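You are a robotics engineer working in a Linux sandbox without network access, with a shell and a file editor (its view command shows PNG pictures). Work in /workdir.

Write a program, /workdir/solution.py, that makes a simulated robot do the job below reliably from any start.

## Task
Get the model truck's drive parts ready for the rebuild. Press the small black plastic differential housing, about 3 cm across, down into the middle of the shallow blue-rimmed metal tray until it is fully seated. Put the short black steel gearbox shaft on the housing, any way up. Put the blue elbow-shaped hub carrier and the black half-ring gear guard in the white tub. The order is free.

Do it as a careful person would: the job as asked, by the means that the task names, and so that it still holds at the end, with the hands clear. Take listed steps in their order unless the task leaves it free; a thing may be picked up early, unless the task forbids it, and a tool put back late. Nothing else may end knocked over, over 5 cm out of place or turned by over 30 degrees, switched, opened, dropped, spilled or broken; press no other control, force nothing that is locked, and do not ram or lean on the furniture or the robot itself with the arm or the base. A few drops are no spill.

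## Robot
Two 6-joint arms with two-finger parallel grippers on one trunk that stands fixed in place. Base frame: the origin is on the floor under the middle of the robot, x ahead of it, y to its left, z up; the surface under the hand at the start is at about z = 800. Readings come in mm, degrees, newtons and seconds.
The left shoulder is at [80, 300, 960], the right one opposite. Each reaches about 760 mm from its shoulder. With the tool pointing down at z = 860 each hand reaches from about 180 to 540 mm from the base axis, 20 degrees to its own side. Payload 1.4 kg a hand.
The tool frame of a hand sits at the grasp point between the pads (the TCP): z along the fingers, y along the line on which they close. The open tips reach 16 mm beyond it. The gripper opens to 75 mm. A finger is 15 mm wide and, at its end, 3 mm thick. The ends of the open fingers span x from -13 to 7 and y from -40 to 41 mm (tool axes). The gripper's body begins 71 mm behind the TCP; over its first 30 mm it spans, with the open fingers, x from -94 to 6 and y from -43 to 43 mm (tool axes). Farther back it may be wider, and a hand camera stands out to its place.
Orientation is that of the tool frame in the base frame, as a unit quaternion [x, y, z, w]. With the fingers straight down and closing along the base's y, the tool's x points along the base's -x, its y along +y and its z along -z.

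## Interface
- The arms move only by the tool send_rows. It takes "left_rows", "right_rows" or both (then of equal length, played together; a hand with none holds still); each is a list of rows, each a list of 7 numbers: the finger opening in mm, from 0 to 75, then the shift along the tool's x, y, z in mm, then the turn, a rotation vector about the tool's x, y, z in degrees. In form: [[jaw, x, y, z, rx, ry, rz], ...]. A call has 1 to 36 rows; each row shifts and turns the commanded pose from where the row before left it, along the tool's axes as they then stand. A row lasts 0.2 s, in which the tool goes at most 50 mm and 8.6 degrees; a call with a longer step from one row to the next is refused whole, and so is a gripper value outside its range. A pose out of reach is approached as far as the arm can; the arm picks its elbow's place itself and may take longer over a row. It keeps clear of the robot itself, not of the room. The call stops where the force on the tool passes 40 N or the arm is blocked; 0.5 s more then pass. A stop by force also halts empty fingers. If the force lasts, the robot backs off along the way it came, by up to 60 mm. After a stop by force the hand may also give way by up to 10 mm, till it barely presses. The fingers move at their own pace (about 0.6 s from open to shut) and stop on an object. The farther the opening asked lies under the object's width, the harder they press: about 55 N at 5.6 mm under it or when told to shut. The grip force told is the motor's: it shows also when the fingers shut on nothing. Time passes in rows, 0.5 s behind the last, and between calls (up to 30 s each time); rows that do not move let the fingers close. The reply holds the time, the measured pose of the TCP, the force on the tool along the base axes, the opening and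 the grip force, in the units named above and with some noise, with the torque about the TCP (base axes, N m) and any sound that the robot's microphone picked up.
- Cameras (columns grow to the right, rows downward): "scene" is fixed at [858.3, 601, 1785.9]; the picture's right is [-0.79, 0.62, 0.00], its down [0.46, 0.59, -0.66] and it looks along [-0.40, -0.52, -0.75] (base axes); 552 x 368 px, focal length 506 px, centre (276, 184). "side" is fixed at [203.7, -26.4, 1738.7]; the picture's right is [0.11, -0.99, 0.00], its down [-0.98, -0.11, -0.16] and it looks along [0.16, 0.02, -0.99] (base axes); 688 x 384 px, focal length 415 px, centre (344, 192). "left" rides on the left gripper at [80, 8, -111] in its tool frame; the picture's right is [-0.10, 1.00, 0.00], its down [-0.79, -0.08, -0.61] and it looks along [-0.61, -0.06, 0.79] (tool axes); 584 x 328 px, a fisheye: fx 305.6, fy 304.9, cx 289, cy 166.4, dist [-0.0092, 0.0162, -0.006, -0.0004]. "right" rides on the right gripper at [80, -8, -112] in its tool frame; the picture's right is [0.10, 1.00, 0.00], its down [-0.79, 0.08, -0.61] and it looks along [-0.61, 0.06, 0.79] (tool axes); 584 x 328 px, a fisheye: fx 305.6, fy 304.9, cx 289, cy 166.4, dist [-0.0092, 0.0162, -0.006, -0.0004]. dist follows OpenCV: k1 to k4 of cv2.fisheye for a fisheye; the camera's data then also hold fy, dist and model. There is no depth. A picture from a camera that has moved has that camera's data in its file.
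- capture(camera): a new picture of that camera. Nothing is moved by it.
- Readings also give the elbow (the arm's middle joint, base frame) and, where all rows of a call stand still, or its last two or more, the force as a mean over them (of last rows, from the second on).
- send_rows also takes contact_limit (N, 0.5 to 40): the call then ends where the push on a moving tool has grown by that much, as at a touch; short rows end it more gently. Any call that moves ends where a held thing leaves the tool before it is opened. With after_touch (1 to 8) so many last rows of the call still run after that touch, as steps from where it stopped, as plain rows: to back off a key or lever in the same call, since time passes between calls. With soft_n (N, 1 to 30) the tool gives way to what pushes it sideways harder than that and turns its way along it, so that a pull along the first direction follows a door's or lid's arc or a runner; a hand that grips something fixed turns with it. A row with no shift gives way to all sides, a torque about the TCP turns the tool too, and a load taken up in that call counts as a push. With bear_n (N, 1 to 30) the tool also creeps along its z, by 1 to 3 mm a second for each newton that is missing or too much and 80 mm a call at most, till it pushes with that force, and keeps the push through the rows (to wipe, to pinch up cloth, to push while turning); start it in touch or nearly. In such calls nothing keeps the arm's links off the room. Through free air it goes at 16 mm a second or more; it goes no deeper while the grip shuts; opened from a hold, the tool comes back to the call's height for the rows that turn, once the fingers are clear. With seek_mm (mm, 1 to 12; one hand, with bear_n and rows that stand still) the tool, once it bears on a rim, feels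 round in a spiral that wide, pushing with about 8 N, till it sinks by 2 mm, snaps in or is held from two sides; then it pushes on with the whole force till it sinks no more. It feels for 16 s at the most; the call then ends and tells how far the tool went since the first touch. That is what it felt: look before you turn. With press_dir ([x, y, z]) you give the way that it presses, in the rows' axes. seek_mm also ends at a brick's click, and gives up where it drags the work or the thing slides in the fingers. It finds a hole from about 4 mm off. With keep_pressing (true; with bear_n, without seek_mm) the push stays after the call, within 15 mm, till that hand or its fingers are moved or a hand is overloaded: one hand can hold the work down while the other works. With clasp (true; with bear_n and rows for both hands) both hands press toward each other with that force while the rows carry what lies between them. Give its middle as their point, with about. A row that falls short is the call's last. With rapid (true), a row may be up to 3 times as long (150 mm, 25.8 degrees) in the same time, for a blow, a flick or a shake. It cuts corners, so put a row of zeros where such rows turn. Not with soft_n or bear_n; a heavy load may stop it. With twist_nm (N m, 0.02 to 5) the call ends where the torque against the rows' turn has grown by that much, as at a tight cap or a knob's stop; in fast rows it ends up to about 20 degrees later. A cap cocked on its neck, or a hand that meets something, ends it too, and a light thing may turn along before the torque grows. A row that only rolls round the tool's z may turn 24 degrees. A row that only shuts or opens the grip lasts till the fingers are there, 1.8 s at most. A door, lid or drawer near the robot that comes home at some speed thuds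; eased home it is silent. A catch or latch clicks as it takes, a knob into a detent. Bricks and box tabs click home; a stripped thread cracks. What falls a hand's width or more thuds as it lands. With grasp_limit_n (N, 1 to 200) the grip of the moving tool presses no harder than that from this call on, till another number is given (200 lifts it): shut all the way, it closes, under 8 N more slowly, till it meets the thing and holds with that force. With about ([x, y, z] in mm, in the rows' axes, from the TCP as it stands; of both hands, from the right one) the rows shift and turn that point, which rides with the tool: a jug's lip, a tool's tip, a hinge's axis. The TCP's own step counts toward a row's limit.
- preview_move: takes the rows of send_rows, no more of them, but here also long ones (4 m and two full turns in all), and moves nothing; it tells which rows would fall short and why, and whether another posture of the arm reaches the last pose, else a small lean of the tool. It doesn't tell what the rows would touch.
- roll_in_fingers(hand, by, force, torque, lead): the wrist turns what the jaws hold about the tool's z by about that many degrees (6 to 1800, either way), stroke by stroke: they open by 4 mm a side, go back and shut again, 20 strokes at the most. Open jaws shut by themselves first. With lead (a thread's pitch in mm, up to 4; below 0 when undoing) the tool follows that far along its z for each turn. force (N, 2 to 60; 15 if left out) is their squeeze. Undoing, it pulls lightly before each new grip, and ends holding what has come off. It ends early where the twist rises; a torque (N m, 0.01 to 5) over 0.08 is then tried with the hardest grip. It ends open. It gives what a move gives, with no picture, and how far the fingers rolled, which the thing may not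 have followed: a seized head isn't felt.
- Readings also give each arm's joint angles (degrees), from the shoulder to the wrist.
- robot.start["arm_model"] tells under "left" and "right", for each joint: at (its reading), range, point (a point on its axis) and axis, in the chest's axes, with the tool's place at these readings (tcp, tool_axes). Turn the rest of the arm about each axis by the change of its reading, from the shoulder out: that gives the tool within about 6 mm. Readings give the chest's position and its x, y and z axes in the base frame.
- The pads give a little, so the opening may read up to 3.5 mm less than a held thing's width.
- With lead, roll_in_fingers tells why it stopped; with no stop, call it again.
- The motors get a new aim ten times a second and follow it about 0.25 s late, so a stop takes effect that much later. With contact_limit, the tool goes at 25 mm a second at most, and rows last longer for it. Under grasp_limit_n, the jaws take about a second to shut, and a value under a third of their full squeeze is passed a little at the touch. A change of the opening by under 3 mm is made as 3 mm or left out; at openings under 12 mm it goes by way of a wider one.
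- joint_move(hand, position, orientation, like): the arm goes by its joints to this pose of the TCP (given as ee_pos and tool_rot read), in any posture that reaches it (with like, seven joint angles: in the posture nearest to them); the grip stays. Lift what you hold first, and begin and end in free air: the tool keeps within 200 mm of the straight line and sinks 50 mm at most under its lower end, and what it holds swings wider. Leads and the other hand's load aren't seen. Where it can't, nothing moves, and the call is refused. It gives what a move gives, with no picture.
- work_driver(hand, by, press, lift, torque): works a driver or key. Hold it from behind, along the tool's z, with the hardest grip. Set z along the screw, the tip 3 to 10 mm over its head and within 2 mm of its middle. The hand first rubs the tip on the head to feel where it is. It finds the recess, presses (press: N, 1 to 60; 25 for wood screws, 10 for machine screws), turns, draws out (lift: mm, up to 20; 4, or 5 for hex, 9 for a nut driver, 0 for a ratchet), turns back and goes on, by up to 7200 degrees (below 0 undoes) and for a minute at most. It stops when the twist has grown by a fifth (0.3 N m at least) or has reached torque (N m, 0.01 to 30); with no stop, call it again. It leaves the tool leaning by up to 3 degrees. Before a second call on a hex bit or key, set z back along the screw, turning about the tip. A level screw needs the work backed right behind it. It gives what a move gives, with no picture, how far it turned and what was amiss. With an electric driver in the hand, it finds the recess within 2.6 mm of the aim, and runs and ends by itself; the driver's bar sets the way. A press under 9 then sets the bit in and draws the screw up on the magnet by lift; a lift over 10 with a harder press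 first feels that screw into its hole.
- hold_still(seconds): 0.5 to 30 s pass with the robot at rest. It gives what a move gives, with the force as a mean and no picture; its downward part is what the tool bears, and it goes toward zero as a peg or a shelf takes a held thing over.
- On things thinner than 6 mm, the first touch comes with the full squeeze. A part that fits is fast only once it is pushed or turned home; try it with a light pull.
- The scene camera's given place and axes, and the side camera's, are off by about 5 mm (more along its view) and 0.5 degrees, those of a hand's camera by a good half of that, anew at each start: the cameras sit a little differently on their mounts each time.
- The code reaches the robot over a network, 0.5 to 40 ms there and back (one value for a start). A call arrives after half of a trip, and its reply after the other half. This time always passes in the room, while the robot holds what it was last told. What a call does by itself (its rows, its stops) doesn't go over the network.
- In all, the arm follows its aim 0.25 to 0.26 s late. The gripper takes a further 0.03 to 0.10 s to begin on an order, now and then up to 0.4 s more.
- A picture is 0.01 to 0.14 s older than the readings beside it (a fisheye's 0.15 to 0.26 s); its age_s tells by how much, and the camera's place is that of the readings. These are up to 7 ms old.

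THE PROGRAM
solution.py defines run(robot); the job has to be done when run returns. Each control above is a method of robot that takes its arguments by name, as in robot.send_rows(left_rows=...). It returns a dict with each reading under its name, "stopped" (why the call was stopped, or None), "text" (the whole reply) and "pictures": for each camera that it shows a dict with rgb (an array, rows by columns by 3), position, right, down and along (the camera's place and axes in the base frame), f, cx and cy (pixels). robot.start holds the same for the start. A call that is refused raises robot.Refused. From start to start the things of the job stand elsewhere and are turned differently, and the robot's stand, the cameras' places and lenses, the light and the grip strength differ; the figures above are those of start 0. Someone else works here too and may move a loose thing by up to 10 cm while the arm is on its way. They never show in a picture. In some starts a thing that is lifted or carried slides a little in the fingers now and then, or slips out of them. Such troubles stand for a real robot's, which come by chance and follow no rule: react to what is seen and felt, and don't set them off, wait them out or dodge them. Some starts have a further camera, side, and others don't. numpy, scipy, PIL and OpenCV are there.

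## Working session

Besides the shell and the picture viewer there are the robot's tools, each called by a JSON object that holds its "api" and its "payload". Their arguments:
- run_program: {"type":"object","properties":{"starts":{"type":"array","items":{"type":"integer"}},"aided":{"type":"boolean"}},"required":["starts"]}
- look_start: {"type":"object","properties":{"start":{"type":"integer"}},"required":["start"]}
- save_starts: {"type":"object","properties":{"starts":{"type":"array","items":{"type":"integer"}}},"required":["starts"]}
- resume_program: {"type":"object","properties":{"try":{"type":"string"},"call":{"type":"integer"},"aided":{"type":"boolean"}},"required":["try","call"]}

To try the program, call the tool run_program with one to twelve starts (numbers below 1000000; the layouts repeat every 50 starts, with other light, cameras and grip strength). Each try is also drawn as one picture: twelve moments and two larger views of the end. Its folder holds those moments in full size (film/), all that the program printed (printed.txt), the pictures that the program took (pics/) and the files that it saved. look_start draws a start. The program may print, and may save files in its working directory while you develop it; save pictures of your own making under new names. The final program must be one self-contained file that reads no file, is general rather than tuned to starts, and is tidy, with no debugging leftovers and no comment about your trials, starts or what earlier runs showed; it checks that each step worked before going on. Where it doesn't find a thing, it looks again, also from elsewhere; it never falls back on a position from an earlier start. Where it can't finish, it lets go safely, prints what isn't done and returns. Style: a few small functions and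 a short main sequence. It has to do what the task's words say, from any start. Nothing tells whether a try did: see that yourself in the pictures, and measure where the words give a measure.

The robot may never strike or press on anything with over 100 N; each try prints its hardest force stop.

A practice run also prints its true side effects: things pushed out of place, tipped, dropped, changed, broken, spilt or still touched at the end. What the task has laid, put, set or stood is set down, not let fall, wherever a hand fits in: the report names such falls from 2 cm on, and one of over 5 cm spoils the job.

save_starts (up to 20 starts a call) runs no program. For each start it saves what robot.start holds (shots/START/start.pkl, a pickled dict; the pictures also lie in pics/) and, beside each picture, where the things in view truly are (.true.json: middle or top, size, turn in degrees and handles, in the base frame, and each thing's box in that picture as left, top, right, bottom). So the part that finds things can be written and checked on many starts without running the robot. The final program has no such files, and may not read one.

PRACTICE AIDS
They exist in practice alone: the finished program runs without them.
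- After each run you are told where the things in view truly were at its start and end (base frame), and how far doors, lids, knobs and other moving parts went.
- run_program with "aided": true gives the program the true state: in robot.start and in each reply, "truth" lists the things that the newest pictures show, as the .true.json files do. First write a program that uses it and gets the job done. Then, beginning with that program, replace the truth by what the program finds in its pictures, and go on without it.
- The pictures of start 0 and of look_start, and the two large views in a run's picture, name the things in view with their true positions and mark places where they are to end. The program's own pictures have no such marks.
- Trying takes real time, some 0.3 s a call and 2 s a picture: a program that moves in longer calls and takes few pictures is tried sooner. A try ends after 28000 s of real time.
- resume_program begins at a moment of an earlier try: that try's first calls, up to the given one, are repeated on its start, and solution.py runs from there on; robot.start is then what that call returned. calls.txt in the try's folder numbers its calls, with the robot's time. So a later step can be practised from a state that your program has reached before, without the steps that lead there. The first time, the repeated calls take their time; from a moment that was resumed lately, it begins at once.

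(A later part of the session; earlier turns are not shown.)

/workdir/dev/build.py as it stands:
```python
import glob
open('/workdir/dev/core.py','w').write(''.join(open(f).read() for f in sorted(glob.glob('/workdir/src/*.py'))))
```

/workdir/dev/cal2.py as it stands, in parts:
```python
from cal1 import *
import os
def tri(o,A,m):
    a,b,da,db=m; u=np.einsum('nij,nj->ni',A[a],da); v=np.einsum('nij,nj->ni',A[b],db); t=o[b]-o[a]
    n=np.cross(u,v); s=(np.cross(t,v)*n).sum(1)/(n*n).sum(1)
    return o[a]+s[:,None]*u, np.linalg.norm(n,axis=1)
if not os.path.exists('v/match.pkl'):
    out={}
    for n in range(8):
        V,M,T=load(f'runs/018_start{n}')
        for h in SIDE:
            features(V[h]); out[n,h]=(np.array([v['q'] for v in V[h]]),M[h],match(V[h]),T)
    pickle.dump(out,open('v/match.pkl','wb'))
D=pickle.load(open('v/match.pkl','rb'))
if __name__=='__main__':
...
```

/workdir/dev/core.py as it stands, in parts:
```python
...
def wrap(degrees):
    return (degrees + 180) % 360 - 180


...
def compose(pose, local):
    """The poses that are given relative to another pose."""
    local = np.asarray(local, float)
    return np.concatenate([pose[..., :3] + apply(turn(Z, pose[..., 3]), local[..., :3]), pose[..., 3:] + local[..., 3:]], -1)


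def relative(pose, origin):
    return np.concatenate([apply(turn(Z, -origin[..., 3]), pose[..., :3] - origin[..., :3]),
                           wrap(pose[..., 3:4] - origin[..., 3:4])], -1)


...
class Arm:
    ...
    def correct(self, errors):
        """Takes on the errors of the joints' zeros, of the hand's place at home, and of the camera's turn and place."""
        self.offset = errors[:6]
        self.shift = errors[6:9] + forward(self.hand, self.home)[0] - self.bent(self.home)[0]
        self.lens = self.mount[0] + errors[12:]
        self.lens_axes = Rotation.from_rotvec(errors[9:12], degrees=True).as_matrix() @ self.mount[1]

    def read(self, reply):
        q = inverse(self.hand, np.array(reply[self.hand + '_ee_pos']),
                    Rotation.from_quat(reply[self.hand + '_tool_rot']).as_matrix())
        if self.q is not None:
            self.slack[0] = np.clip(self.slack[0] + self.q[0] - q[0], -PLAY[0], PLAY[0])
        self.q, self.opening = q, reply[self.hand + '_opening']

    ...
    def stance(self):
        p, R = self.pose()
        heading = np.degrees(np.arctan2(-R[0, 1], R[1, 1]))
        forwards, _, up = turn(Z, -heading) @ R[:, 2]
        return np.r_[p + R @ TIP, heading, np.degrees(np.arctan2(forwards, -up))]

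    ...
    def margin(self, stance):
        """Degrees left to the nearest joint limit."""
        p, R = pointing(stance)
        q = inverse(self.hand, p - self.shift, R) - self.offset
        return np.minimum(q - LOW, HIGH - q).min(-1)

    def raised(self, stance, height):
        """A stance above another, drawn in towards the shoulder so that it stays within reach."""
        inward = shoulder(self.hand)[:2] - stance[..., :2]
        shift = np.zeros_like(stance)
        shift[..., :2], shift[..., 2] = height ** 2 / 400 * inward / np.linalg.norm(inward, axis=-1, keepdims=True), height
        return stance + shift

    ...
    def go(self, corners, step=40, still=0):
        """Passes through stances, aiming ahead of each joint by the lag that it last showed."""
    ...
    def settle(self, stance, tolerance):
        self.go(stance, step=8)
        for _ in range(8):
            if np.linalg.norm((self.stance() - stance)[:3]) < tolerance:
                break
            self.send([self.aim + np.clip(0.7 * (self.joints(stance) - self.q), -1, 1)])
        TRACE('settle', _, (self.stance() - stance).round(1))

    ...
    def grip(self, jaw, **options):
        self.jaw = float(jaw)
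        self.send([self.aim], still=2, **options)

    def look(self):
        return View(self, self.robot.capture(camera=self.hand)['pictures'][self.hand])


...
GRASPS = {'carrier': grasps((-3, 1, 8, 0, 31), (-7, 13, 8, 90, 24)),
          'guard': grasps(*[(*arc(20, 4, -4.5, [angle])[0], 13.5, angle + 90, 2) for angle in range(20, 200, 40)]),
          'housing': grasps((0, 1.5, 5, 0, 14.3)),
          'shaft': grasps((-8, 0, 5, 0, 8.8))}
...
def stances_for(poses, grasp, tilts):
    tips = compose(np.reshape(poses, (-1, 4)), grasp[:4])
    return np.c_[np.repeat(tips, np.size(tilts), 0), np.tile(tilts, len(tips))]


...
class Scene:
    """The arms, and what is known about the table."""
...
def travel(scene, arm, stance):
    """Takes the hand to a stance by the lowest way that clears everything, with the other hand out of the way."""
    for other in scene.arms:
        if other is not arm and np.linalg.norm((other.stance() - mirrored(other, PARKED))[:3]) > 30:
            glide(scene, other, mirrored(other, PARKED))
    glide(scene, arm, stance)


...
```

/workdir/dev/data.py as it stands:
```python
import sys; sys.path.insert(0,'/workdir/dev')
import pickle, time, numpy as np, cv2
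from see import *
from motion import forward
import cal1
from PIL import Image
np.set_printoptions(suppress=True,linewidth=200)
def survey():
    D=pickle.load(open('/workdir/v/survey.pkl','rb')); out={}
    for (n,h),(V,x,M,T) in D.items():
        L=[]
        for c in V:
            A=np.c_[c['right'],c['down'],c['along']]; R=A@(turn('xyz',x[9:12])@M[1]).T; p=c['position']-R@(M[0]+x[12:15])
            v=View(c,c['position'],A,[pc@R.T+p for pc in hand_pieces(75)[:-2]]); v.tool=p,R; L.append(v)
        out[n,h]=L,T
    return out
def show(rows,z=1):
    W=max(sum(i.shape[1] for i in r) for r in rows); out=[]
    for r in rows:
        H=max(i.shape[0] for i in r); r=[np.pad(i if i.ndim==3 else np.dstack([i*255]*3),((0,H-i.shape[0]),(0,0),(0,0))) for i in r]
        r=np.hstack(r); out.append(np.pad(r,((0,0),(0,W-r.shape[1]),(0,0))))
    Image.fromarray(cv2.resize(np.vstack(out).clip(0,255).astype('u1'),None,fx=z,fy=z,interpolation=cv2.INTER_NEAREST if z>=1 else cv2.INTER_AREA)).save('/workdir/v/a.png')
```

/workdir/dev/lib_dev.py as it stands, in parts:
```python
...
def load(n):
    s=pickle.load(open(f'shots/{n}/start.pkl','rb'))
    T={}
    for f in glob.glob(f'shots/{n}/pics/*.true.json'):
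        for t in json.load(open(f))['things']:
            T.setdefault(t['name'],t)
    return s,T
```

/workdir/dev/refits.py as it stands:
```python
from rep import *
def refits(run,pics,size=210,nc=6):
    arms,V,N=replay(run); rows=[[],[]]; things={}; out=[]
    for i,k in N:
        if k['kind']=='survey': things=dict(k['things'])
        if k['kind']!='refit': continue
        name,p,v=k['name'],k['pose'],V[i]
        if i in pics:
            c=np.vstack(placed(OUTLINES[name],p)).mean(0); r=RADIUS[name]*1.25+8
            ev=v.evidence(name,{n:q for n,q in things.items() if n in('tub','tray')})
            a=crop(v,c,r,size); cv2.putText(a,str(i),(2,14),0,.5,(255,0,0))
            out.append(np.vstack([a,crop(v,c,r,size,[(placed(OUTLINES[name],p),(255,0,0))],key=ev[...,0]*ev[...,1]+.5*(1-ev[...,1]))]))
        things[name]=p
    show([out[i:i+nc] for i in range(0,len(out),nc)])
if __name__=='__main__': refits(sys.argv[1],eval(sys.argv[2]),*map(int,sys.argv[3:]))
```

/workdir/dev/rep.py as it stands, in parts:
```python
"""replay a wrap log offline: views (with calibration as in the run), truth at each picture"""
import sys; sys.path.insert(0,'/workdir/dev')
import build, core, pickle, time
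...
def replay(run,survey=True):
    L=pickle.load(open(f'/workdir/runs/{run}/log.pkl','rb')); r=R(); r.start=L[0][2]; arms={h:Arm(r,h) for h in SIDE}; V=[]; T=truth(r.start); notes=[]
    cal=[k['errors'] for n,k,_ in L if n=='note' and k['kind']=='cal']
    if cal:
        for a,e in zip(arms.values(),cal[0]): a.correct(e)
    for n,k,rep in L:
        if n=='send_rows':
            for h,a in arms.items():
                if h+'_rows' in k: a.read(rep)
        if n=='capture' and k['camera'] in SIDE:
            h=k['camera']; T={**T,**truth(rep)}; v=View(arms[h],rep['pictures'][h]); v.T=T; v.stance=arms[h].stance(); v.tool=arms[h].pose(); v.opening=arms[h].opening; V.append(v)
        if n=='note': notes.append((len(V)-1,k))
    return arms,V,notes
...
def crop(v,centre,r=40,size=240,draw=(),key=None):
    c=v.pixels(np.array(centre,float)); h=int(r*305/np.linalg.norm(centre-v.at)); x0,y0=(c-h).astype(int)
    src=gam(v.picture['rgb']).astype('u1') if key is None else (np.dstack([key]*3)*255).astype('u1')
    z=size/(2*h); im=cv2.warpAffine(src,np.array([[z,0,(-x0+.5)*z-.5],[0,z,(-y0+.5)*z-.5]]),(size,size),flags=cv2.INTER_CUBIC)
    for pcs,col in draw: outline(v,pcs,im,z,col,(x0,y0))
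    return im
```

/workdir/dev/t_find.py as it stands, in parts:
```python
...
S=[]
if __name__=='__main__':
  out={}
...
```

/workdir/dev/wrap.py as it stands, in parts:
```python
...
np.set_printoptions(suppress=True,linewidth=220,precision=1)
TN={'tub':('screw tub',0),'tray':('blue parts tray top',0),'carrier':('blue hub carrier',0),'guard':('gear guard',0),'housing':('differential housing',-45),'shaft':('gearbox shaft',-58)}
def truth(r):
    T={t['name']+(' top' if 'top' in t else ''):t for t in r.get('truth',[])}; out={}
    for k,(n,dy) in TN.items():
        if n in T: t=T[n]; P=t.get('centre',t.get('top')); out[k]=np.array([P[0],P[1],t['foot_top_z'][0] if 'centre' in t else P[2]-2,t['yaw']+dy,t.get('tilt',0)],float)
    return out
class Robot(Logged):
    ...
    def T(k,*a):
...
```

```bash
cd /workdir; for n in 0 3; do grep -v "^   [a-z]" runs/022_start$n/trace.txt | cut -c1-150 | sed 's/  */ /g'; done
```

```text
c50 p23 survey 3187 
c50 p23 PLAN guard 5.1 right [ 14. 12.8 13.5 330. 2. ] 40 tub [ 18. 12. 6. 100.]
c52 p24 refit guard d [ 2.7 -2.2 -0.1 -0.3] s 0.16 1 err [ 3.1 -2.7 -4.5 -0.3] tilt 0
c54 p25 refit guard d [-0.9 1.3 0.8 -0.4] s 0.25 2 err [ 2.2 -1.5 -3.6 -0.6] tilt 0
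c64 p25 unsettled [ 0.3 2.2 7.4 -359.8 0.5]
c73 p25 unsettled [ -0.3 -0.5 -0.6 -360.2 0. ]
c74 p25 gripped 5.9 [-0.3 2.5 5.5 3.9]
c76 p26 refit guard d [ 1.6 5.8 1. -3.8] s 0.59 1 err [ 5. 4.9 -3.2 -7.8] tilt 2
c76 p26 load [ 6. 0.4 1. -3.8]
c78 p27 refit tub d [ 1.1 -1.3 0.8 -0.9] s 0.21 1 err [ 0.5 -2.8 -1.7 0. ] tilt 0
c90 p27 in hand [2.6 1.8 6.4 4.8] tilt 2.0 open 5.9
c92 p27 released guard rel [-15.1 -13.1 4. -71. ] tilt 0.0
c92 p27 PLAN carrier 5.6 right [ -7. 13. 8. 270. 24.] 20 tub [ 0. 6. 18. 120.]
c94 p28 refit carrier d [-1.2 -0.5 -0.5 1. ] s 0.14 1 err [-3.2 -1.2 -2.8 1. ] tilt 0
c96 p29 refit carrier d [-0.3 0.9 -0.9 0.1] s 0.15 2 err [-3.5 -0.3 -3.8 1. ] tilt 0
c109 p29 unsettled [ -0.3 0.5 -0.3 -719.9 -0.1]
c110 p29 gripped 25.4 [-1.3 -2.5 4.1 -1.1]
c112 p30 refit carrier d [0. 0. 0. 0.] s 1.00 0 err [-3. 0.1 -2.4 1.1] tilt 0
c112 p30 load None
c114 p31 refit tub d [ 0.8 1.5 0.6 -4.8] s 0.17 1 err [ 0.2 -1.2 -1.2 0. ] tilt 0
c126 p31 unsettled [-0.4 0.3 0.8 0. -0.1]
c126 p31 in hand [-1.7 -0.3 5.4 -1.4] tilt 1.0 open 25.4
c128 p31 released carrier rel [ 10. -0.3 4. -138. ] tilt 90.0
c128 p31 PLAN housing 2.7 left [ 0. 1.5 5. 180. 14.3] 20 tray [ 0. 0. 2. 110.]
c131 p32 refit housing d [ 2.2 0.5 -0.4 0.4] s 0.15 1 err [ 0.7 0.6 -1.8 -0.6] tilt 0
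c133 p33 refit housing d [ 0.4 0.6 -0.2 0.5] s 0.18 2 err [ 1.1 1.2 -2. -0.1] tilt 0
c144 p33 unsettled [ 0.4 -0.4 1. -720.4 0. ]
c145 p33 gripped 13.3 [-2. -1.4 1. 1. ]
c147 p34 refit housing d [-0.4 -1. -0.2 -2.9] s 0.17 1 err [ 1.7 -0.1 -0.2 -3.3] tilt 1
c147 p34 load [ -0.7 -0.9 -0.2 357.1]
c149 p35 refit tray d [0. 1.2 0.7 0.4] s 0.13 1 err [-0.5 -0.4 -2. 0.2] tilt 0
c151 p36 refit tray d [0.2 0.5 0.6 0.1] s 0.12 2 err [-0.3 0.1 -1.4 0.3] tilt 0
c164 p36 unsettled [ -0.9 1. -0.3 -359.9 -0.2]
c164 p36 in hand [-3.9 0.2 1.7 0.6] tilt 3.0 open 13.3
c166 p36 pressed 15 [-3.0, 1.9, 15.2]
c169 p36 released housing rel [ -3.2 3.1 2. 114. ] tilt 0.0
c171 p37 refit housing d [-3.9 6.5 0.4 5.7] s 0.30 1 err [-2.1 1.6 -1. 2. ] tilt 0
c173 p38 refit housing d [-3.5 5.5 -0. 4.6] s 0.21 2 err [-1.7 0.6 -1.4 0.9] tilt 0
c175 p39 refit housing d [-3.4 5.3 -0.1 4.8] s 0.28 3 err [-1.7 0.4 -1.5 1.1] tilt 0
c175 p39 PLAN shaft 12.4 right [-8. 0. 5. 0. 8.8] 10 None [360. 0. 801. 0.]
c178 p40 refit shaft d [-0.9 -0.5 -0.2 -0.5] s 0.15 1 err [-2.1 -0.7 -3.3 -4.2] tilt 0
c180 p41 refit shaft d [-0. 0.3 -0.1 -0.4] s 0.16 2 err [-2.2 -0.4 -3.4 -4.6] tilt 0
c190 p41 unsettled [ 0.1 -1. 0.1 -359.9 0. ]
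c194 p41 gripped 9.0 [ 2.2 -1. 3.4 3.9]
c196 p42 refit shaft d [0. 0. 0. 0.] s 1.00 0 err [-1.4 -1.2 -1.8 -4.2] tilt 1
c196 p42 load None
c209 p42 unsettled [-0.2 -0.2 -0.9 0. -0.2]
c209 p42 in hand [2.2 0.1 1.9 4. ] tilt 0.0 open 9.0
c211 p42 released shaft rel [-21. 157.9 -2. -89. ] tilt 0.0
c213 p43 refit shaft d [-1.1 -0.7 -0.3 0.6] s 0.18 1 err [-3.1 -0.7 0.7 -4.4] tilt 0
c215 p44 refit shaft d [-0.6 -0.7 -0.7 0.9] s 0.21 2 err [-2.6 -0.7 0.3 -4.1] tilt 0
c217 p45 refit shaft d [-0.5 -0.9 -0.9 0.8] s 0.24 3 err [-2.5 -0.9 0.1 -4.2] tilt 0
c217 p45 PLAN shaft 8.9 left [-8. 0. 5. 0. 8.8] 20 housing [ 1.5 0. 13. 180. ]
c220 p46 refit shaft d [-1. 0.2 -0.3 1. ] s 0.20 1 err [-3. 0.2 0.7 -4. ] tilt 0
c222 p47 refit shaft d [ 0.4 0.2 -0.6 0.2] s 0.18 2 err [-2.5 0.4 0.2 -3.8] tilt 0
c232 p47 unsettled [-0. 0.2 0.1 0.1 -0.2]
c241 p47 unsettled [ 1.2 -0.9 -0.2 -0.1 0.3]
c242 p47 gripped 8.7 [ 3.4 -0.9 0.6 4.9]
c244 p48 refit shaft d [0. 0. 0. 0.] s 1.00 0 err [-3. 0.1 0.2 -4.9] tilt 1
c244 p48 load None
c246 p49 refit tray d [-0.2 1.7 0.3 0.5] s 0.12 1 err [-0.4 0.7 -1.1 0.8] tilt 0
c248 p50 refit tray d [ 0.1 0.4 0.2 -0. ] s 0.12 2 err [-0.3 1.1 -1. 0.8] tilt 0
c263 p50 unsettled [ 0.3 -0.2 -0.8 -720.1 -0. ]
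c263 p50 in hand [ 1.4 -0.1 1.2 4.7] tilt 1.0 open 8.7
c265 p50 released shaft rel [ -5. 0.3 0. 168. ] tilt 46.0
c267 p51 refit shaft d [0. 0. 0. 0.] s 1.00 0 err [ 1.7 1.6 11.6 8.3] tilt 46
c269 p52 refit shaft d [0. 0. 0. 0.] s 1.00 0 err [ 1.7 1.6 11.6 8.3] tilt 46
c271 p53 refit shaft d [0. 0. 0. 0.] s 1.00 0 err [ 1.7 1.6 11.6 8.3] tilt 46
calls 273 pics 54 t 352.8 real 585
c50 p23 survey 3196 
c50 p23 PLAN guard 5.5 right [-11.3 8.4 13.5 230. 2. ] 40 tub [ -6. 18. 12. 180.]
c52 p24 refit guard d [-1.9 2.6 -0.2 -3.1] s 0.14 1 err [-1.8 3.8 -6.2 -3.7] tilt 0
c54 p25 refit guard d [ 0.1 -0.5 0.8 0.5] s 0.15 2 err [-1.6 3.3 -5.4 -3.1] tilt 0
c69 p25 unsettled [ -0.1 0.6 -1.9 -359.9 0.2]
c70 p25 gripped 6.0 [ 1.1 -4.5 6.7 6.2]
c72 p26 refit guard d [ 4.4 2.3 0.4 -5.2] s 0.16 1 err [ 2.2 5.9 -4.6 -11.4] tilt 1
c72 p26 load [ 4.9 0.5 0.4 -5.2]
c74 p27 refit tub d [-1.7 1.2 0.3 6.7] s 0.22 1 err [-1.7 2.3 -3.9 0. ] tilt 0
c85 p27 unsettled [-0.5 -1.2 -1.8 -0.1 -0.2]
c85 p27 in hand [-0.1 -2.2 6.7 6.4] tilt 1.0 open 6.0
c87 p27 released guard rel [ 4. -18. 4. 1.] tilt 0.0
c87 p27 PLAN carrier 5.0 right [-7. 13. 8. 90. 24.] 40 tub [ 18. -12. 12. 260.]
c89 p28 refit carrier d [-0.2 0.8 -0.1 -0. ] s 0.13 1 err [-1.2 -0. -0.3 -1. ] tilt 0
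c91 p29 refit carrier d [ 1. 0. 0.1 -0. ] s 0.14 2 err [-0.2 -0. -0.2 -1.1] tilt 0
the right arm stopped: out of reach
c92 p29 PLAN carrier 5.0 right [-7. 13. 8. 90. 24.] 40 tub [ 18. -12. 12. 260.]
c94 p30 refit carrier d [ 1.1 0.9 -0.3 0.1] s 0.13 1 err [ 0.8 0.9 -0.5 -0.9] tilt 0
c96 p31 refit carrier d [ 0.1 0.2 -0.2 -0.2] s 0.13 2 err [ 1. 1.1 -0.6 -1.1] tilt 0
the right arm stopped: out of reach
c97 p31 PLAN carrier 5.0 right [-7. 13. 8. 90. 24.] 40 tub [ 18. -12. 12. 260.]
c99 p32 refit carrier d [ 0.3 0.2 -0.2 0.5] s 0.14 1 err [ 1.3 1.3 -0.8 -0.7] tilt 0
c101 p33 refit carrier d [-0.3 -0.1 -0. -0.1] s 0.13 2 err [ 1.1 1.1 -0.8 -0.8] tilt 0
the right arm stopped: out of reach
c102 p33 PLAN housing 1.9 left [ 0. 1.5 5. 180. 14.3] 20 tray [ 0. 0. 2. 100.]
c105 p34 refit housing d [ 1.3 1.4 -0.5 0.6] s 0.14 1 err [-0.3 1.6 -1.5 -0.3] tilt 0
c107 p35 refit housing d [ 0.1 0.2 -0.3 0.2] s 0.16 2 err [-0.3 1.9 -1.8 -0.1] tilt 0
c120 p35 unsettled [ 1. -0.9 0.9 -360. -0. ]
c121 p35 gripped 13.7 [ -0.8 -2.1 0. 359.3]
c123 p36 refit housing d [ 1.9 1.1 -0.1 -2.4] s 0.20 1 err [ 1.3 2.5 -0.2 -1.6] tilt 2
c123 p36 load [ 2.1 -0.7 -0.1 357.6]
c125 p37 refit tray d [-0.6 0. 0.5 0.4] s 0.12 1 err [ 0.1 1.1 -4.4 1. ] tilt 0
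c127 p38 refit tray d [-0.1 0.2 0.3 -0.1] s 0.12 2 err [ 0. 1.3 -4.1 0.9] tilt 0
c136 p38 unsettled [ -0.1 0.3 0.4 -360.1 0.1]
c145 p38 unsettled [ 1. -1. 0.8 -360. 0.2]
c145 p38 in hand [ -0.7 -1.5 2.3 358.1] tilt 5.0 open 13.2
c147 p38 pressed 13 [-4.8, 1.1, 13.4]
c150 p38 released housing rel [ 0. 0. 2. 99.] tilt 0.0
c152 p39 refit housing d [-0.1 -0.9 0. -1.4] s 0.31 1 err [-0.1 0.5 -4.1 -0.5] tilt 0
c154 p40 refit housing d [-0.1 -1.1 -0.1 -0.2] s 0.29 2 err [-0.1 0.2 -4.2 0.7] tilt 0
c156 p41 refit housing d [-0.3 -1.2 -0.1 -0.1] s 0.37 3 err [-0.3 0.2 -4.2 0.8] tilt 0
c156 p41 PLAN shaft 11.3 right [ -8. 0. 5. 180. 8.8] 0 None [380. -20. 801. 315.]
c159 p42 refit shaft d [ 0.3 0.1 -0.1 0.1] s 0.17 1 err [ 0.2 -0.3 -2.4 -3.4] tilt 0
c161 p43 refit shaft d [ 0.6 -0.6 -0.1 -0.1] s 0.20 2 err [ 0.8 -0.9 -2.5 -3.5] tilt 0
c170 p43 gripped 8.6 [ 0.6 -0.3 2.1 3.4]
c172 p44 refit shaft d [ 0.3 0.3 -0. 0.3] s 0.21 1 err [ 0.4 0.3 -1.5 -3.2] tilt 0
c172 p44 load [ 0.4 0.1 -0. 0.3]
c185 p44 unsettled [-0.5 -1.5 -0.7 0. -0.1]
c185 p44 in hand [-2.1 0. 1.7 4. ] tilt 2.0 open 8.6
c187 p44 released shaft rel [163.8 202. -2. 152. ] tilt 0.0
c189 p45 refit shaft d [ 0.1 -1.8 -0.3 0.6] s 0.21 1 err [-0.9 1.2 0.7 -3.4] tilt 0
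c191 p46 refit shaft d [ 0.1 -1.8 -0.4 0.6] s 0.21 2 err [-0.9 1.2 0.6 -3.4] tilt 0
c193 p47 refit shaft d [ 0.1 -1.8 -0.4 0.6] s 0.19 3 err [-0.9 1.2 0.6 -3.4] tilt 0
c193 p47 PLAN shaft 8.1 left [-8. 0. 5. 0. 8.8] 20 housing [ 1.5 0. 13. 180. ]
c197 p48 refit shaft d [-0.8 -0.4 -0.3 0.8] s 0.16 1 err [-1.8 2.6 0.7 -3.2] tilt 0
c199 p49 refit shaft d [ 0.3 -0.3 -0.7 -0.4] s 0.16 2 err [-1.4 2.3 0. -3.6] tilt 0
c210 p49 unsettled [ -0.1 0.3 -0.6 -360. 0. ]
c211 p49 gripped 8.4 [ 3.8 -1. 0.7 3.6]
c213 p50 refit shaft d [0. 0. 0. 0.] s 1.00 0 err [-1.3 3. 0.1 -3.9] tilt 1
c213 p50 load None
c215 p51 refit tray d [-1.6 0.4 0.2 0.4] s 0.12 1 err [-1.6 1.8 -3.9 0.3] tilt 0
c217 p52 refit tray d [0.2 0.3 0.1 0.1] s 0.12 2 err [-1.4 2.1 -3.9 0.4] tilt 0
c227 p52 unsettled [ -0.1 0. -0.4 -720.1 -0. ]
c230 p52 in hand [ 3.4 -0.8 3.9 3.8] tilt 0.0 open 8.4
c232 p52 released shaft rel [ -2.2 0.5 3. -180. ] tilt 28.0
c234 p53 refit shaft d [0. 0. 0. 0.] s 1.00 0 err [-3.4 2.7 5.9 0.9] tilt 28
c236 p54 refit shaft d [0. 0. 0. 0.] s 1.00 0 err [-3.4 2.7 5.9 0.9] tilt 28
c238 p55 refit shaft d [0. 0. 0. 0.] s 1.00 0 err [-3.4 2.7 5.9 0.9] tilt 28
calls 240 pics 56 t 325.0 real 549
```

```bash
cd /workdir; grep -h "released\|stopped\|!" runs/022_start[14]/trace.txt | cut -c1-150; python - <<'E'
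import sys; sys.path.insert(0,'/workdir/dev')
from rep import *
rows=[]
for n in (0,3,1,4):
    arms,V,N=replay(f'022_start{n}'); c=V[-1].T['housing'][:3]+[0,0,10]
    idx=[i for i,k in N if k['kind']=='refit' and k['name']=='housing']
    rows.append([crop(V[i],c,30,240) for i in (idx[-3],idx[-1],-3,-2,-1)])
show(rows)
E
```

```text
c94 p26  released guard rel [-131. -234.    0.   -8.] tilt 0.0
c144 p33  released guard rel [16.  9.  4. 19.] tilt 0.0
c179 p37  released carrier rel [-17.   7.   3. -32.] tilt 5.0
c224 p42  released housing rel [ -2.2   2.3   2.  -61. ] tilt 0.0
c266 p50  released shaft rel [  5.6   2.4  13.  176. ] tilt 0.0
c127 p45  released guard rel [17.1  0.8  4.  92. ] tilt 0.0
c171 p51  released carrier rel [-10.5  10.6   3.  151. ] tilt 5.0
c219 p56  released housing rel [  0.2   2.2   2.  105. ] tilt 0.0
c268 p64  released shaft rel [  -5.    -0.6    9.  -170. ] tilt 4.0
```

View /workdir/v/a.png

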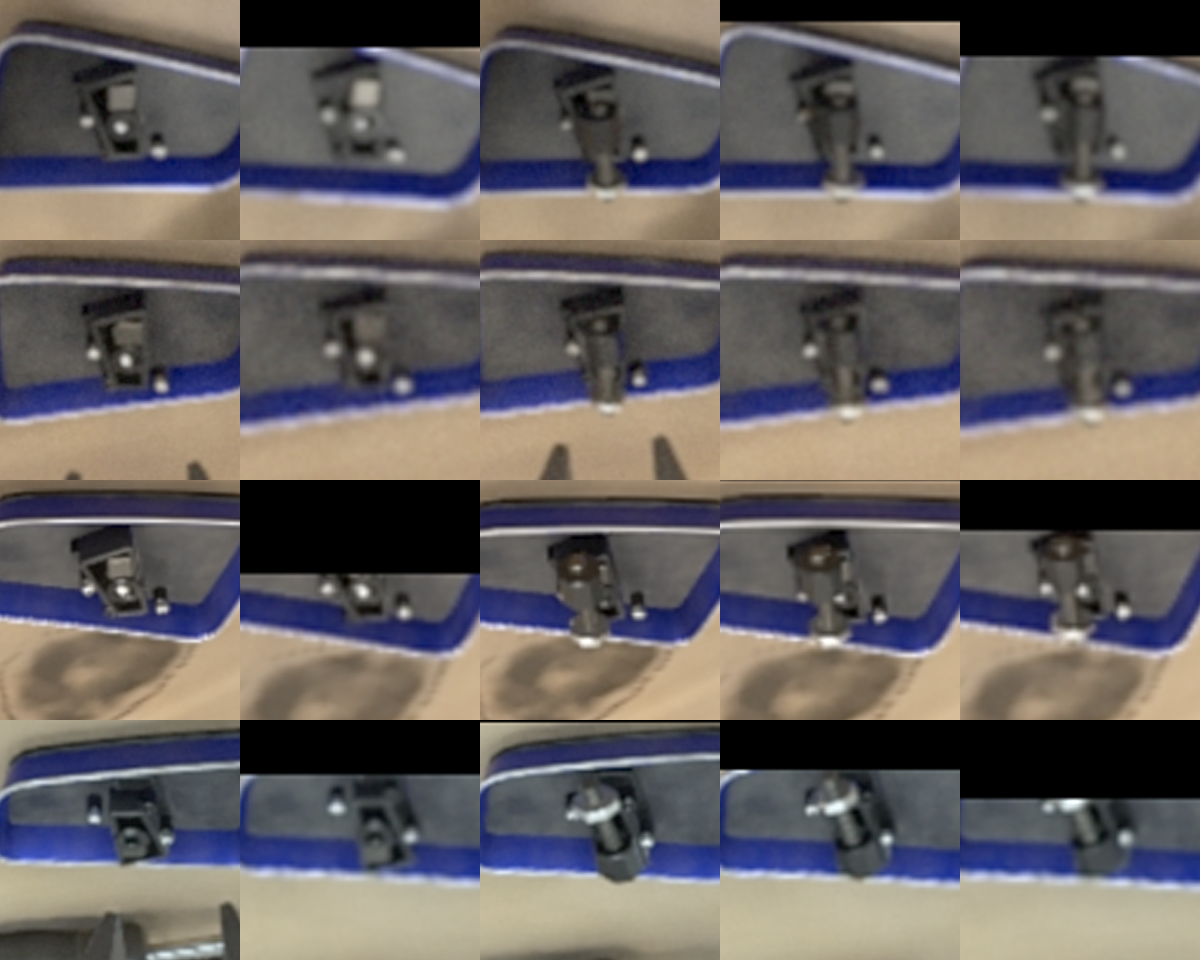

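```bash
cd /workdir; cat > dev/exp_shaft.py <<'E'
import wrap as W, core, pickle
from core import *
def setup(robot,run):
    L=pickle.load(open(f'/workdir/runs/{run}/log.pkl','rb')); sc=Scene(robot)
    for a,e in zip(sc.arms,[k['errors'] for n,k,_ in L if n=='note' and k['kind']=='cal'][0]): a.correct(e)
    sc.things=dict([k['things'] for n,k,_ in L if n=='note' and k['kind']=='survey'][0]); return sc
def main(robot,trials,run='022_start0'):
    core.TRACE=lambda *a:None
    sc=setup(robot,run); A=sc.arms[0]; T=robot.T; off=np.array([-1,0,-1,0,0.])
    def regrip(want):
        s=T['shaft'][:4].copy(); best=None
        for g in GRASPS['shaft']:
            st=stances_for(s,g,10)[0]+off; m=min(A.margin(st),A.margin(stances_for(want,g,10)[0]))
            if best is None or m>best[0]: best=m,st,g
        m,st,g=best
        if s[2]>806: st[2]+=1
        A.jaw=20; A.go([A.raised(A.stance(),15),A.raised(st,35)],still=1); A.look(); A.go(st+[0,0,6,0,0],step=10); A.settle(st,1.2); A.grip(0,grasp_limit_n=14)
        A.go(A.stance()+[0,0,25,0,0],step=10); return g,m
    travel(sc,A,np.array([340,70,900,0,0.])); A.look()
    for long,lat,dy in trials:
        want=compose(T['housing'][:4],[long,lat,14.5,dy]); h0=T['housing'].copy()
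        g,m=regrip(want)
        if abs(A.opening-8.8)>2 or T['housing'][2]>803 or T['shaft'][2]<815: print('lost',A.opening,m,T['shaft'],T['housing']); break
        want=compose(T['housing'][:4],[long,lat,14,dy])
        A.go(stances_for(want,g,10)[0]+[0,0,20,0,0],still=1); A.look()
        for dz in (6,0,0):
            e=want+[0,0,dz,0]-T['shaft'][:4]; e[3]=wrap(e[3]); A.settle(A.stance()+np.r_[e,0],0.7)
        before=relative(T['shaft'][:4],T['housing'][:4]); A.grip(16); A.go(A.stance()+[0,0,25,0,0],step=10,still=4)
        print((long,lat,dy),'held',before,'->',relative(T['shaft'][:4],T['housing'][:4]),'tilt',T['shaft'][4],'housing moved',(T['housing']-h0)[:4])
E
cat > solution.py <<'E'
import sys; sys.path.insert(0,'/workdir/dev')
import wrap, exp_shaft
def run(robot): wrap.run(robot,lambda r:exp_shaft.main(r,[(3,0,0),(0,0,0),(-3,0,0),(3,2,0),(3,-2,0),(0,2,0),(0,-2,0),(6,0,0),(3,3.5,0),(3,-3.5,0),(-5,0,0),(0,3.5,0),(0,-3.5,0),(8,0,0),(10,0,0)]))
E
```

```text
(no output)
```

{"api": "run_program", "payload": {"starts": [0], "aided": true}}

```text
start 0: the program ran to its end; ended at 80 s after 79 calls; force stops 0; side effects: input shaft is still touched; diff housing is still touched; picture: runs/023_start0/film.png
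truly, at the start (base frame, mm): differential housing middle [308.0, 60.0, 806.0], turned -121.0 degrees; blue parts tray top [520.0, 27.0, 802.0], turned -20.0 degrees; gearbox shaft middle [403.0, 73.0, 805.0], turned 139.0 degrees; blue hub carrier middle [429.0, -18.0, 808.0], turned -157.0 degrees; screw tub middle [581.0, -79.0, 834.0], turned 176.0 degrees; gear guard middle [534.0, 135.0, 810.0], turned 102.0 degrees; 8 mm socket screw middle [565.0, 324.0, 804.0], turned -90.0 degrees; swollen battery pack middle [575.0, -300.0, 815.0], turned -85.0 degrees; wire offcut middle [580.0, 265.0, 804.0], turned -90.0 degrees; wire offcut middle [620.0, 246.0, 804.0], turned -90.0 degrees; outer pack socket middle [626.0, 308.0, 806.0], turned -16.0 degrees; black battery lead middle [643.0, 386.0, 852.0]; red battery lead middle [649.0, 384.0, 853.0]; wire offcut middle [562.0, 511.0, 804.0], turned -90.0 degrees; slanted shim middle [675.0, 360.0, 804.0], turned -108.0 degrees; wide wedge shim middle [681.0, 343.0, 804.0], turned -90.0 degrees
truly, at the end (base frame, mm): differential housing middle [305.0, 61.0, 828.0], turned -120.0 degrees; blue parts tray top [520.0, 27.0, 802.0], turned -20.0 degrees; gearbox shaft middle [305.0, 62.0, 838.0], turned -100.0 degrees; blue hub carrier middle [429.0, -18.0, 808.0], turned -157.0 degrees; screw tub middle [581.0, -79.0, 834.0], turned 176.0 degrees; gear guard middle [534.0, 135.0, 810.0], turned 102.0 degrees; blue parts tray middle [519.0, 30.0, 806.0], turned 0.0 degrees; swollen battery pack middle [575.0, -300.0, 815.0], turned -85.0 degrees; wire offcut middle [580.0, 265.0, 804.0], turned -90.0 degrees; wire offcut middle [620.0, 246.0, 804.0], turned -90.0 degrees; nut driver middle [700.0, 30.0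, 815.0], turned 86.0 degrees; outer pack socket middle [626.0, 308.0, 806.0], turned -16.0 degrees; front right wheel hub middle [567.0, 409.0, 854.0], turned to 0.0 degrees (shut 0.0, open 360.0); hex key middle [685.0, -160.0, 802.0], turned -80.0 degrees; open tin of tip tinner middle [695.0, -315.0, 805.0], turned -90.0 degrees
truly, parts that move: front right wheel hub turns from 0 (shut) to 360 (open) degrees: 0 at the start, 0 to 0 on the way, 0 at the end
```

```bash
cd /workdir; cat runs/023_start0/trace.txt | sed 's/  */ /g'
```

```text
(3, 0, 0) held [ 2.9 -0.7 15. 0. ] -> [ 2.2 0.5 13. -1. ] tilt 0.0 housing moved [0. 0. 0. 0.]
(0, 0, 0) held [-0.2 -1. 13. -1. ] -> [ 0.7 -1.2 9. 4. ] tilt 8.0 housing moved [0. 0. 0. 0.]
lost 9.0 44.03080762760892 [ 305. 62. 831. -158. 7.] [ 305. 61. 822. -165. 0.]
calls 79 pics 6 t 80.0 real 109
```

```bash
cd /workdir; rm -rf v/q; mkdir v/q; python - <<'E'
s=open('dev/exp_shaft.py').read()
s=s.replace("    for long,lat,dy in trials:\n","""    import os
    for long,lat,dy in trials:
        if T['shaft'][2]>803 and T['shaft'][2]<812:
            s=T['shaft'].copy(); g=np.array([13,0,0,0,5.])
            st=max((stances_for(s[:4],g+[0,0,0,f,0],0)[0] for f in (0,180)),key=A.margin); st[2]=T['housing'][2]+15.5; st+=off*[1,1,0,0,0]
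            A.jaw=16; A.go([A.raised(A.stance(),10),st+[0,0,15,0,0]],still=1); A.settle(st+[0,0,4,0,0],1); A.settle(st,.7); A.grip(0,grasp_limit_n=14); A.go(A.stance()+[0,0,20,0,0],step=5); A.look()
            print('  extract',A.opening,T['shaft'],T['housing'])
            if T['housing'][2]>803 or T['shaft'][2]<815: break
            A.go(st+[30,50,20,0,0]); A.go(A.stance()-[0,0,T['shaft'][2]-802,0,0],step=8); A.grip(20); A.go(A.stance()+[0,0,20,0,0],still=3)
        elif T['shaft'][2]<=803 and np.hypot(*(T['shaft']-T['housing'])[:2])<22: break
        try: os.mkdir(f'/workdir/v/q/{long}_{lat}_{dy}')
        except FileExistsError: continue
""")
open('dev/exp_shaft.py','w').write(s)
E
cat > solution.py <<'E'
import sys; sys.path.insert(0,'/workdir/dev')
import wrap, exp_shaft
def run(robot): wrap.run(robot,lambda r:exp_shaft.main(r,[(3,2,0),(3,-2,0),(6,0,0),(0,2,0),(0,-2,0),(-3,0,0),(3,3.5,0),(3,-3.5,0),(-3,2,0),(-3,-2,0),(6,2.5,0),(6,-2.5,0),(-5,0,0),(0,3.5,0),(0,-3.5,0),(8,0,0),(10,0,0),(3,5,0),(3,-5,0)]))
E
```

```text
(no output)
```

{"api": "run_program", "payload": {"starts": [0], "aided": true}}

```text
start 0: the program ran to its end; ended at 41 s after 33 calls; force stops 0; side effects: none; picture: runs/024_start0/film.png
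truly, at the start (base frame, mm): differential housing middle [308.0, 60.0, 806.0], turned -121.0 degrees; blue parts tray top [520.0, 27.0, 802.0], turned -20.0 degrees; gearbox shaft middle [403.0, 73.0, 805.0], turned 139.0 degrees; blue hub carrier middle [429.0, -18.0, 808.0], turned -157.0 degrees; screw tub middle [581.0, -79.0, 834.0], turned 176.0 degrees; gear guard middle [534.0, 135.0, 810.0], turned 102.0 degrees; 8 mm socket screw middle [565.0, 324.0, 804.0], turned -90.0 degrees; swollen battery pack middle [575.0, -300.0, 815.0], turned -85.0 degrees; wire offcut middle [580.0, 265.0, 804.0], turned -90.0 degrees; wire offcut middle [620.0, 246.0, 804.0], turned -90.0 degrees; outer pack socket middle [626.0, 308.0, 806.0], turned -16.0 degrees; black battery lead middle [643.0, 386.0, 852.0]; red battery lead middle [649.0, 384.0, 853.0]; wire offcut middle [562.0, 511.0, 804.0], turned -90.0 degrees; slanted shim middle [675.0, 360.0, 804.0], turned -108.0 degrees; wide wedge shim middle [681.0, 343.0, 804.0], turned -90.0 degrees
truly, at the end (base frame, mm): differential housing middle [308.0, 60.0, 806.0], turned -121.0 degrees; blue parts tray top [520.0, 27.0, 802.0], turned -20.0 degrees; gearbox shaft middle [301.0, 60.0, 815.0], turned -117.0 degrees; blue hub carrier middle [429.0, -18.0, 808.0], turned -157.0 degrees; screw tub middle [581.0, -79.0, 834.0], turned 176.0 degrees; gear guard middle [534.0, 135.0, 810.0], turned 102.0 degrees; blue parts tray middle [519.0, 30.0, 806.0], turned 0.0 degrees; swollen battery pack middle [575.0, -300.0, 815.0], turned -85.0 degrees; wire offcut middle [580.0, 265.0, 804.0], turned -90.0 degrees; wire offcut middle [620.0, 246.0, 804.0], turned -90.0 degrees; nut driver middle [700.0, 30.0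, 815.0], turned 86.0 degrees; outer pack socket middle [626.0, 308.0, 806.0], turned -16.0 degrees; front right wheel hub middle [567.0, 409.0, 854.0], turned to 0.0 degrees (shut 0.0, open 360.0); hex key middle [685.0, -160.0, 802.0], turned -80.0 degrees; open tin of tip tinner middle [695.0, -315.0, 805.0], turned -90.0 degrees
truly, parts that move: front right wheel hub turns from 0 (shut) to 360 (open) degrees: 0 at the start, 0 to 0 on the way, 0 at the end
```

```bash
cd /workdir; cat runs/024_start0/trace.txt | sed 's/  */ /g'
```

```text
(3, 2, 0) held [ 3.4 1.2 14. 0. ] -> [ 6.8 -1.7 -1. -9. ] tilt 44.0 housing moved [0. 0. 0. 0.]
calls 33 pics 3 t 40.7 real 67
```

```bash
cd /workdir; sed -i "s/('gearbox shaft',-58)/('gearbox shaft',-62)/" dev/wrap.py dev/t_find.py; cat > dev/calls.py <<'E'
from rep import *
def calls(run,a,b,hand,name,base=None):
    arms,V,N=replay(run); L=[l for l in pickle.load(open(f'runs/{run}/log.pkl','rb')) if l[0]!='note']; A=arms[hand]; T={}
    for j,(n,k,r) in enumerate(L[:b+1]):
        T.update(truth(r))
        if n=='send_rows' and hand+'_rows' in k:
            A.read(r)
            if j>=a:
                s=A.stance(); print(j,len(k[hand+'_rows']),s,np.round(r[hand+'_force']),A.opening,'|',T[name],'in hand',relative(T[name][:4],s[:4])[:3],*(['rel',relative(T[name][:4],T[base][:4])[:2],T[base][[0,1,3]]] if base else []))
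if __name__=='__main__': calls(sys.argv[1],int(sys.argv[2]),int(sys.argv[3]),*sys.argv[4:])
E
python dev/calls.py 022_start0 145 169 left housing tray | sed 's/  */ /g'; grep -n "PLAN housing\|pressed" runs/022_start[14]/trace.txt | cut -c1-160
```

```text
145 3 [310. 59.4 804. 14. 20.1] [-0. 0. 6.] 13.3 | [ 308. 59. 800. -165. 0.] in hand [-2. 0.1 -4. ] rel [-210.2 -42.4] [520. 27. -20.]
146 6 [308.5 61.5 833. 14.5 20.1] [ 1. -0. -2.] 13.3 | [ 306. 62. 828. -165. 1.] in hand [-2.3 1.1 -5. ] rel [-213.1 -40.3] [520. 27. -20.]
148 28 [508.9 30.3 875.3 -90.3 20. ] [-8. 3. -3.] 13.3 | [510. 34. 872. 90. 2.] in hand [-3.7 1.1 -3.3] rel [-11.8 3.2] [520. 27. -20.]
150 6 [518. 26.1 840.4 -89.9 20.3] [-4. 2. -0.] 13.3 | [520. 30. 837. 91. 2.] in hand [-3.9 2. -3.4] rel [-1. 2.8] [520. 27. -20.]
152 4 [518.6 27.3 811.8 -89.7 19.9] [-0. -0. 1.] 13.3 | [521. 31. 809. 91. 2.] in hand [-3.6 2.4 -2.8] rel [-0.4 4.1] [520. 27. -20.]
153 1 [517.1 27.8 808.3 -89.5 19.8] [-7. 5. 0.] 13.3 | [519. 31. 805. 91. 2.] in hand [-3.2 2. -3.3] rel [-2.3 3.4] [520. 27. -20.]
154 1 [517. 27.6 808.7 -89.5 19.9] [-7. 3. -1.] 13.3 | [519. 31. 805. 91. 1.] in hand [-3.4 2. -3.7] rel [-2.3 3.4] [520. 27. -20.]
155 1 [518.6 26.6 812.1 -89.6 20.2] [-6. 3. -1.] 13.3 | [521. 30. 809. 91. 2.] in hand [-3.4 2.4 -3.1] rel [-0.1 3.2] [520. 27. -20.]
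156 1 [520.6 25.8 804.9 -89.5 20.4] [ 6. -4. 4.] 13.3 | [522. 30. 802. 91. 3.] in hand [-4.2 1.4 -2.9] rel [0.9 3.5] [520. 27. -20.]
157 1 [520.2 25.6 804.9 -89.5 20.5] [ 4. -3. 2.] 13.3 | [522. 30. 802. 91. 4.] in hand [-4.4 1.9 -2.9] rel [0.9 3.5] [520. 27. -20.]
158 1 [519. 26.4 805.1 -89.6 20.4] [ 5. -4. 2.] 13.3 | [521. 30. 802. 91. 3.] in hand [-3.6 2. -3.1] rel [-0.1 3.2] [520. 27. -20.]
159 1 [517.1 27.5 804.9 -89.6 20.1] [-5. 2. 0.] 13.3 | [520. 31. 802. 91. 3.] in hand [-3.5 2.9 -2.9] rel [-1. 2.8] [520. 28. -20.]
160 1 [515.1 28.9 805. -89.6 19.7] [-8. 4. -1.] 13.3 | [517. 33. 802. 91. 2.] in hand [-4.1 1.9 -3. ] rel [-4.5 3.7] [520. 28. -20.]
161 1 [516.4 28.4 804.9 -90. 19.6] [-6. 4. 1.] 13.3 | [519. 32. 802. 91. 3.] in hand [-3.6 2.6 -2.9] rel [-2.3 3.4] [520. 28. -20.]
162 1 [516.9 28.1 805.2 -89.6 19.8] [ 6. -3. 2.] 13.3 | [519. 32. 802. 91. 3.] in hand [-3.9 2.1 -3.2] rel [-2.3 3.4] [520. 28. -20.]
163 1 [516.9 28.1 805.2 -89.6 19.8] [ 3. -2. 2.] 13.3 | [519. 32. 802. 91. 3.] in hand [-3.9 2.1 -3.2] rel [-2.3 3.4] [520. 28. -20.]
164 1 [517.3 28.1 805.3 -89.6 19.8] [ 8. -3. 2.] 13.3 | [519. 32. 802. 91. 3.] in hand [-3.9 1.7 -3.3] rel [-2.3 3.4] [520. 28. -20.]
165 2 [517.1 28.5 804.8 -89.5 19.9] [ 4. -2. 4.] 13.3 | [519. 32. 802. 91. 3.] in hand [-3.5 1.9 -2.8] rel [-2.3 3.4] [520. 28. -20.]
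166 12 [515.5 29.8 800.9 -89.7 19.6] [-3. 2. 15.] 13.3 | [519. 32. 802. 91. 3.] in hand [-2.2 3.5 1.1] rel [-2.3 3.4] [520. 28. -20.]
167 9 [516.7 28.1 804.9 -89.7 20.1] [ 3. -2. 2.] 13.3 | [519. 32. 802. 91. 3.] in hand [-3.9 2.3 -2.9] rel [-2.3 3.4] [520. 28. -20.]
168 3 [518.2 28.4 804.9 -89.7 19.9] [ 3. -1. 2.] 21.1 | [519. 32. 802. 91. 0.] in hand [-3.6 0.8 -2.9] rel [-2.3 3.4] [520. 28. -20.]
169 7 [509.2 32.7 847. -89.8 19.6] [ 0. -2. -2.] 21.1 | [518. 32. 802. 94. 0.] in hand [ 0.8 8.8 -45. ] rel [-3.2 3.1] [520. 28. -20.]
runs/022_start1/trace.txt:44:c179 p37 PLAN housing 4.3 left [  0.    1.5   5.  180.   14.3] 34 tray [  0.   0.   2. 290.]
runs/022_start1/trace.txt:55:c221 p42  pressed 7 [2.2, -2.2, 5.2]
runs/022_start4/trace.txt:50:c171 p51 PLAN housing 3.3 left [ 0.   1.5  5.   0.  14.3] 34 tray [  0.   0.   2. 100.]
runs/022_start4/trace.txt:61:c216 p56  pressed 7 [0.4, -0.2, 11.5]
```

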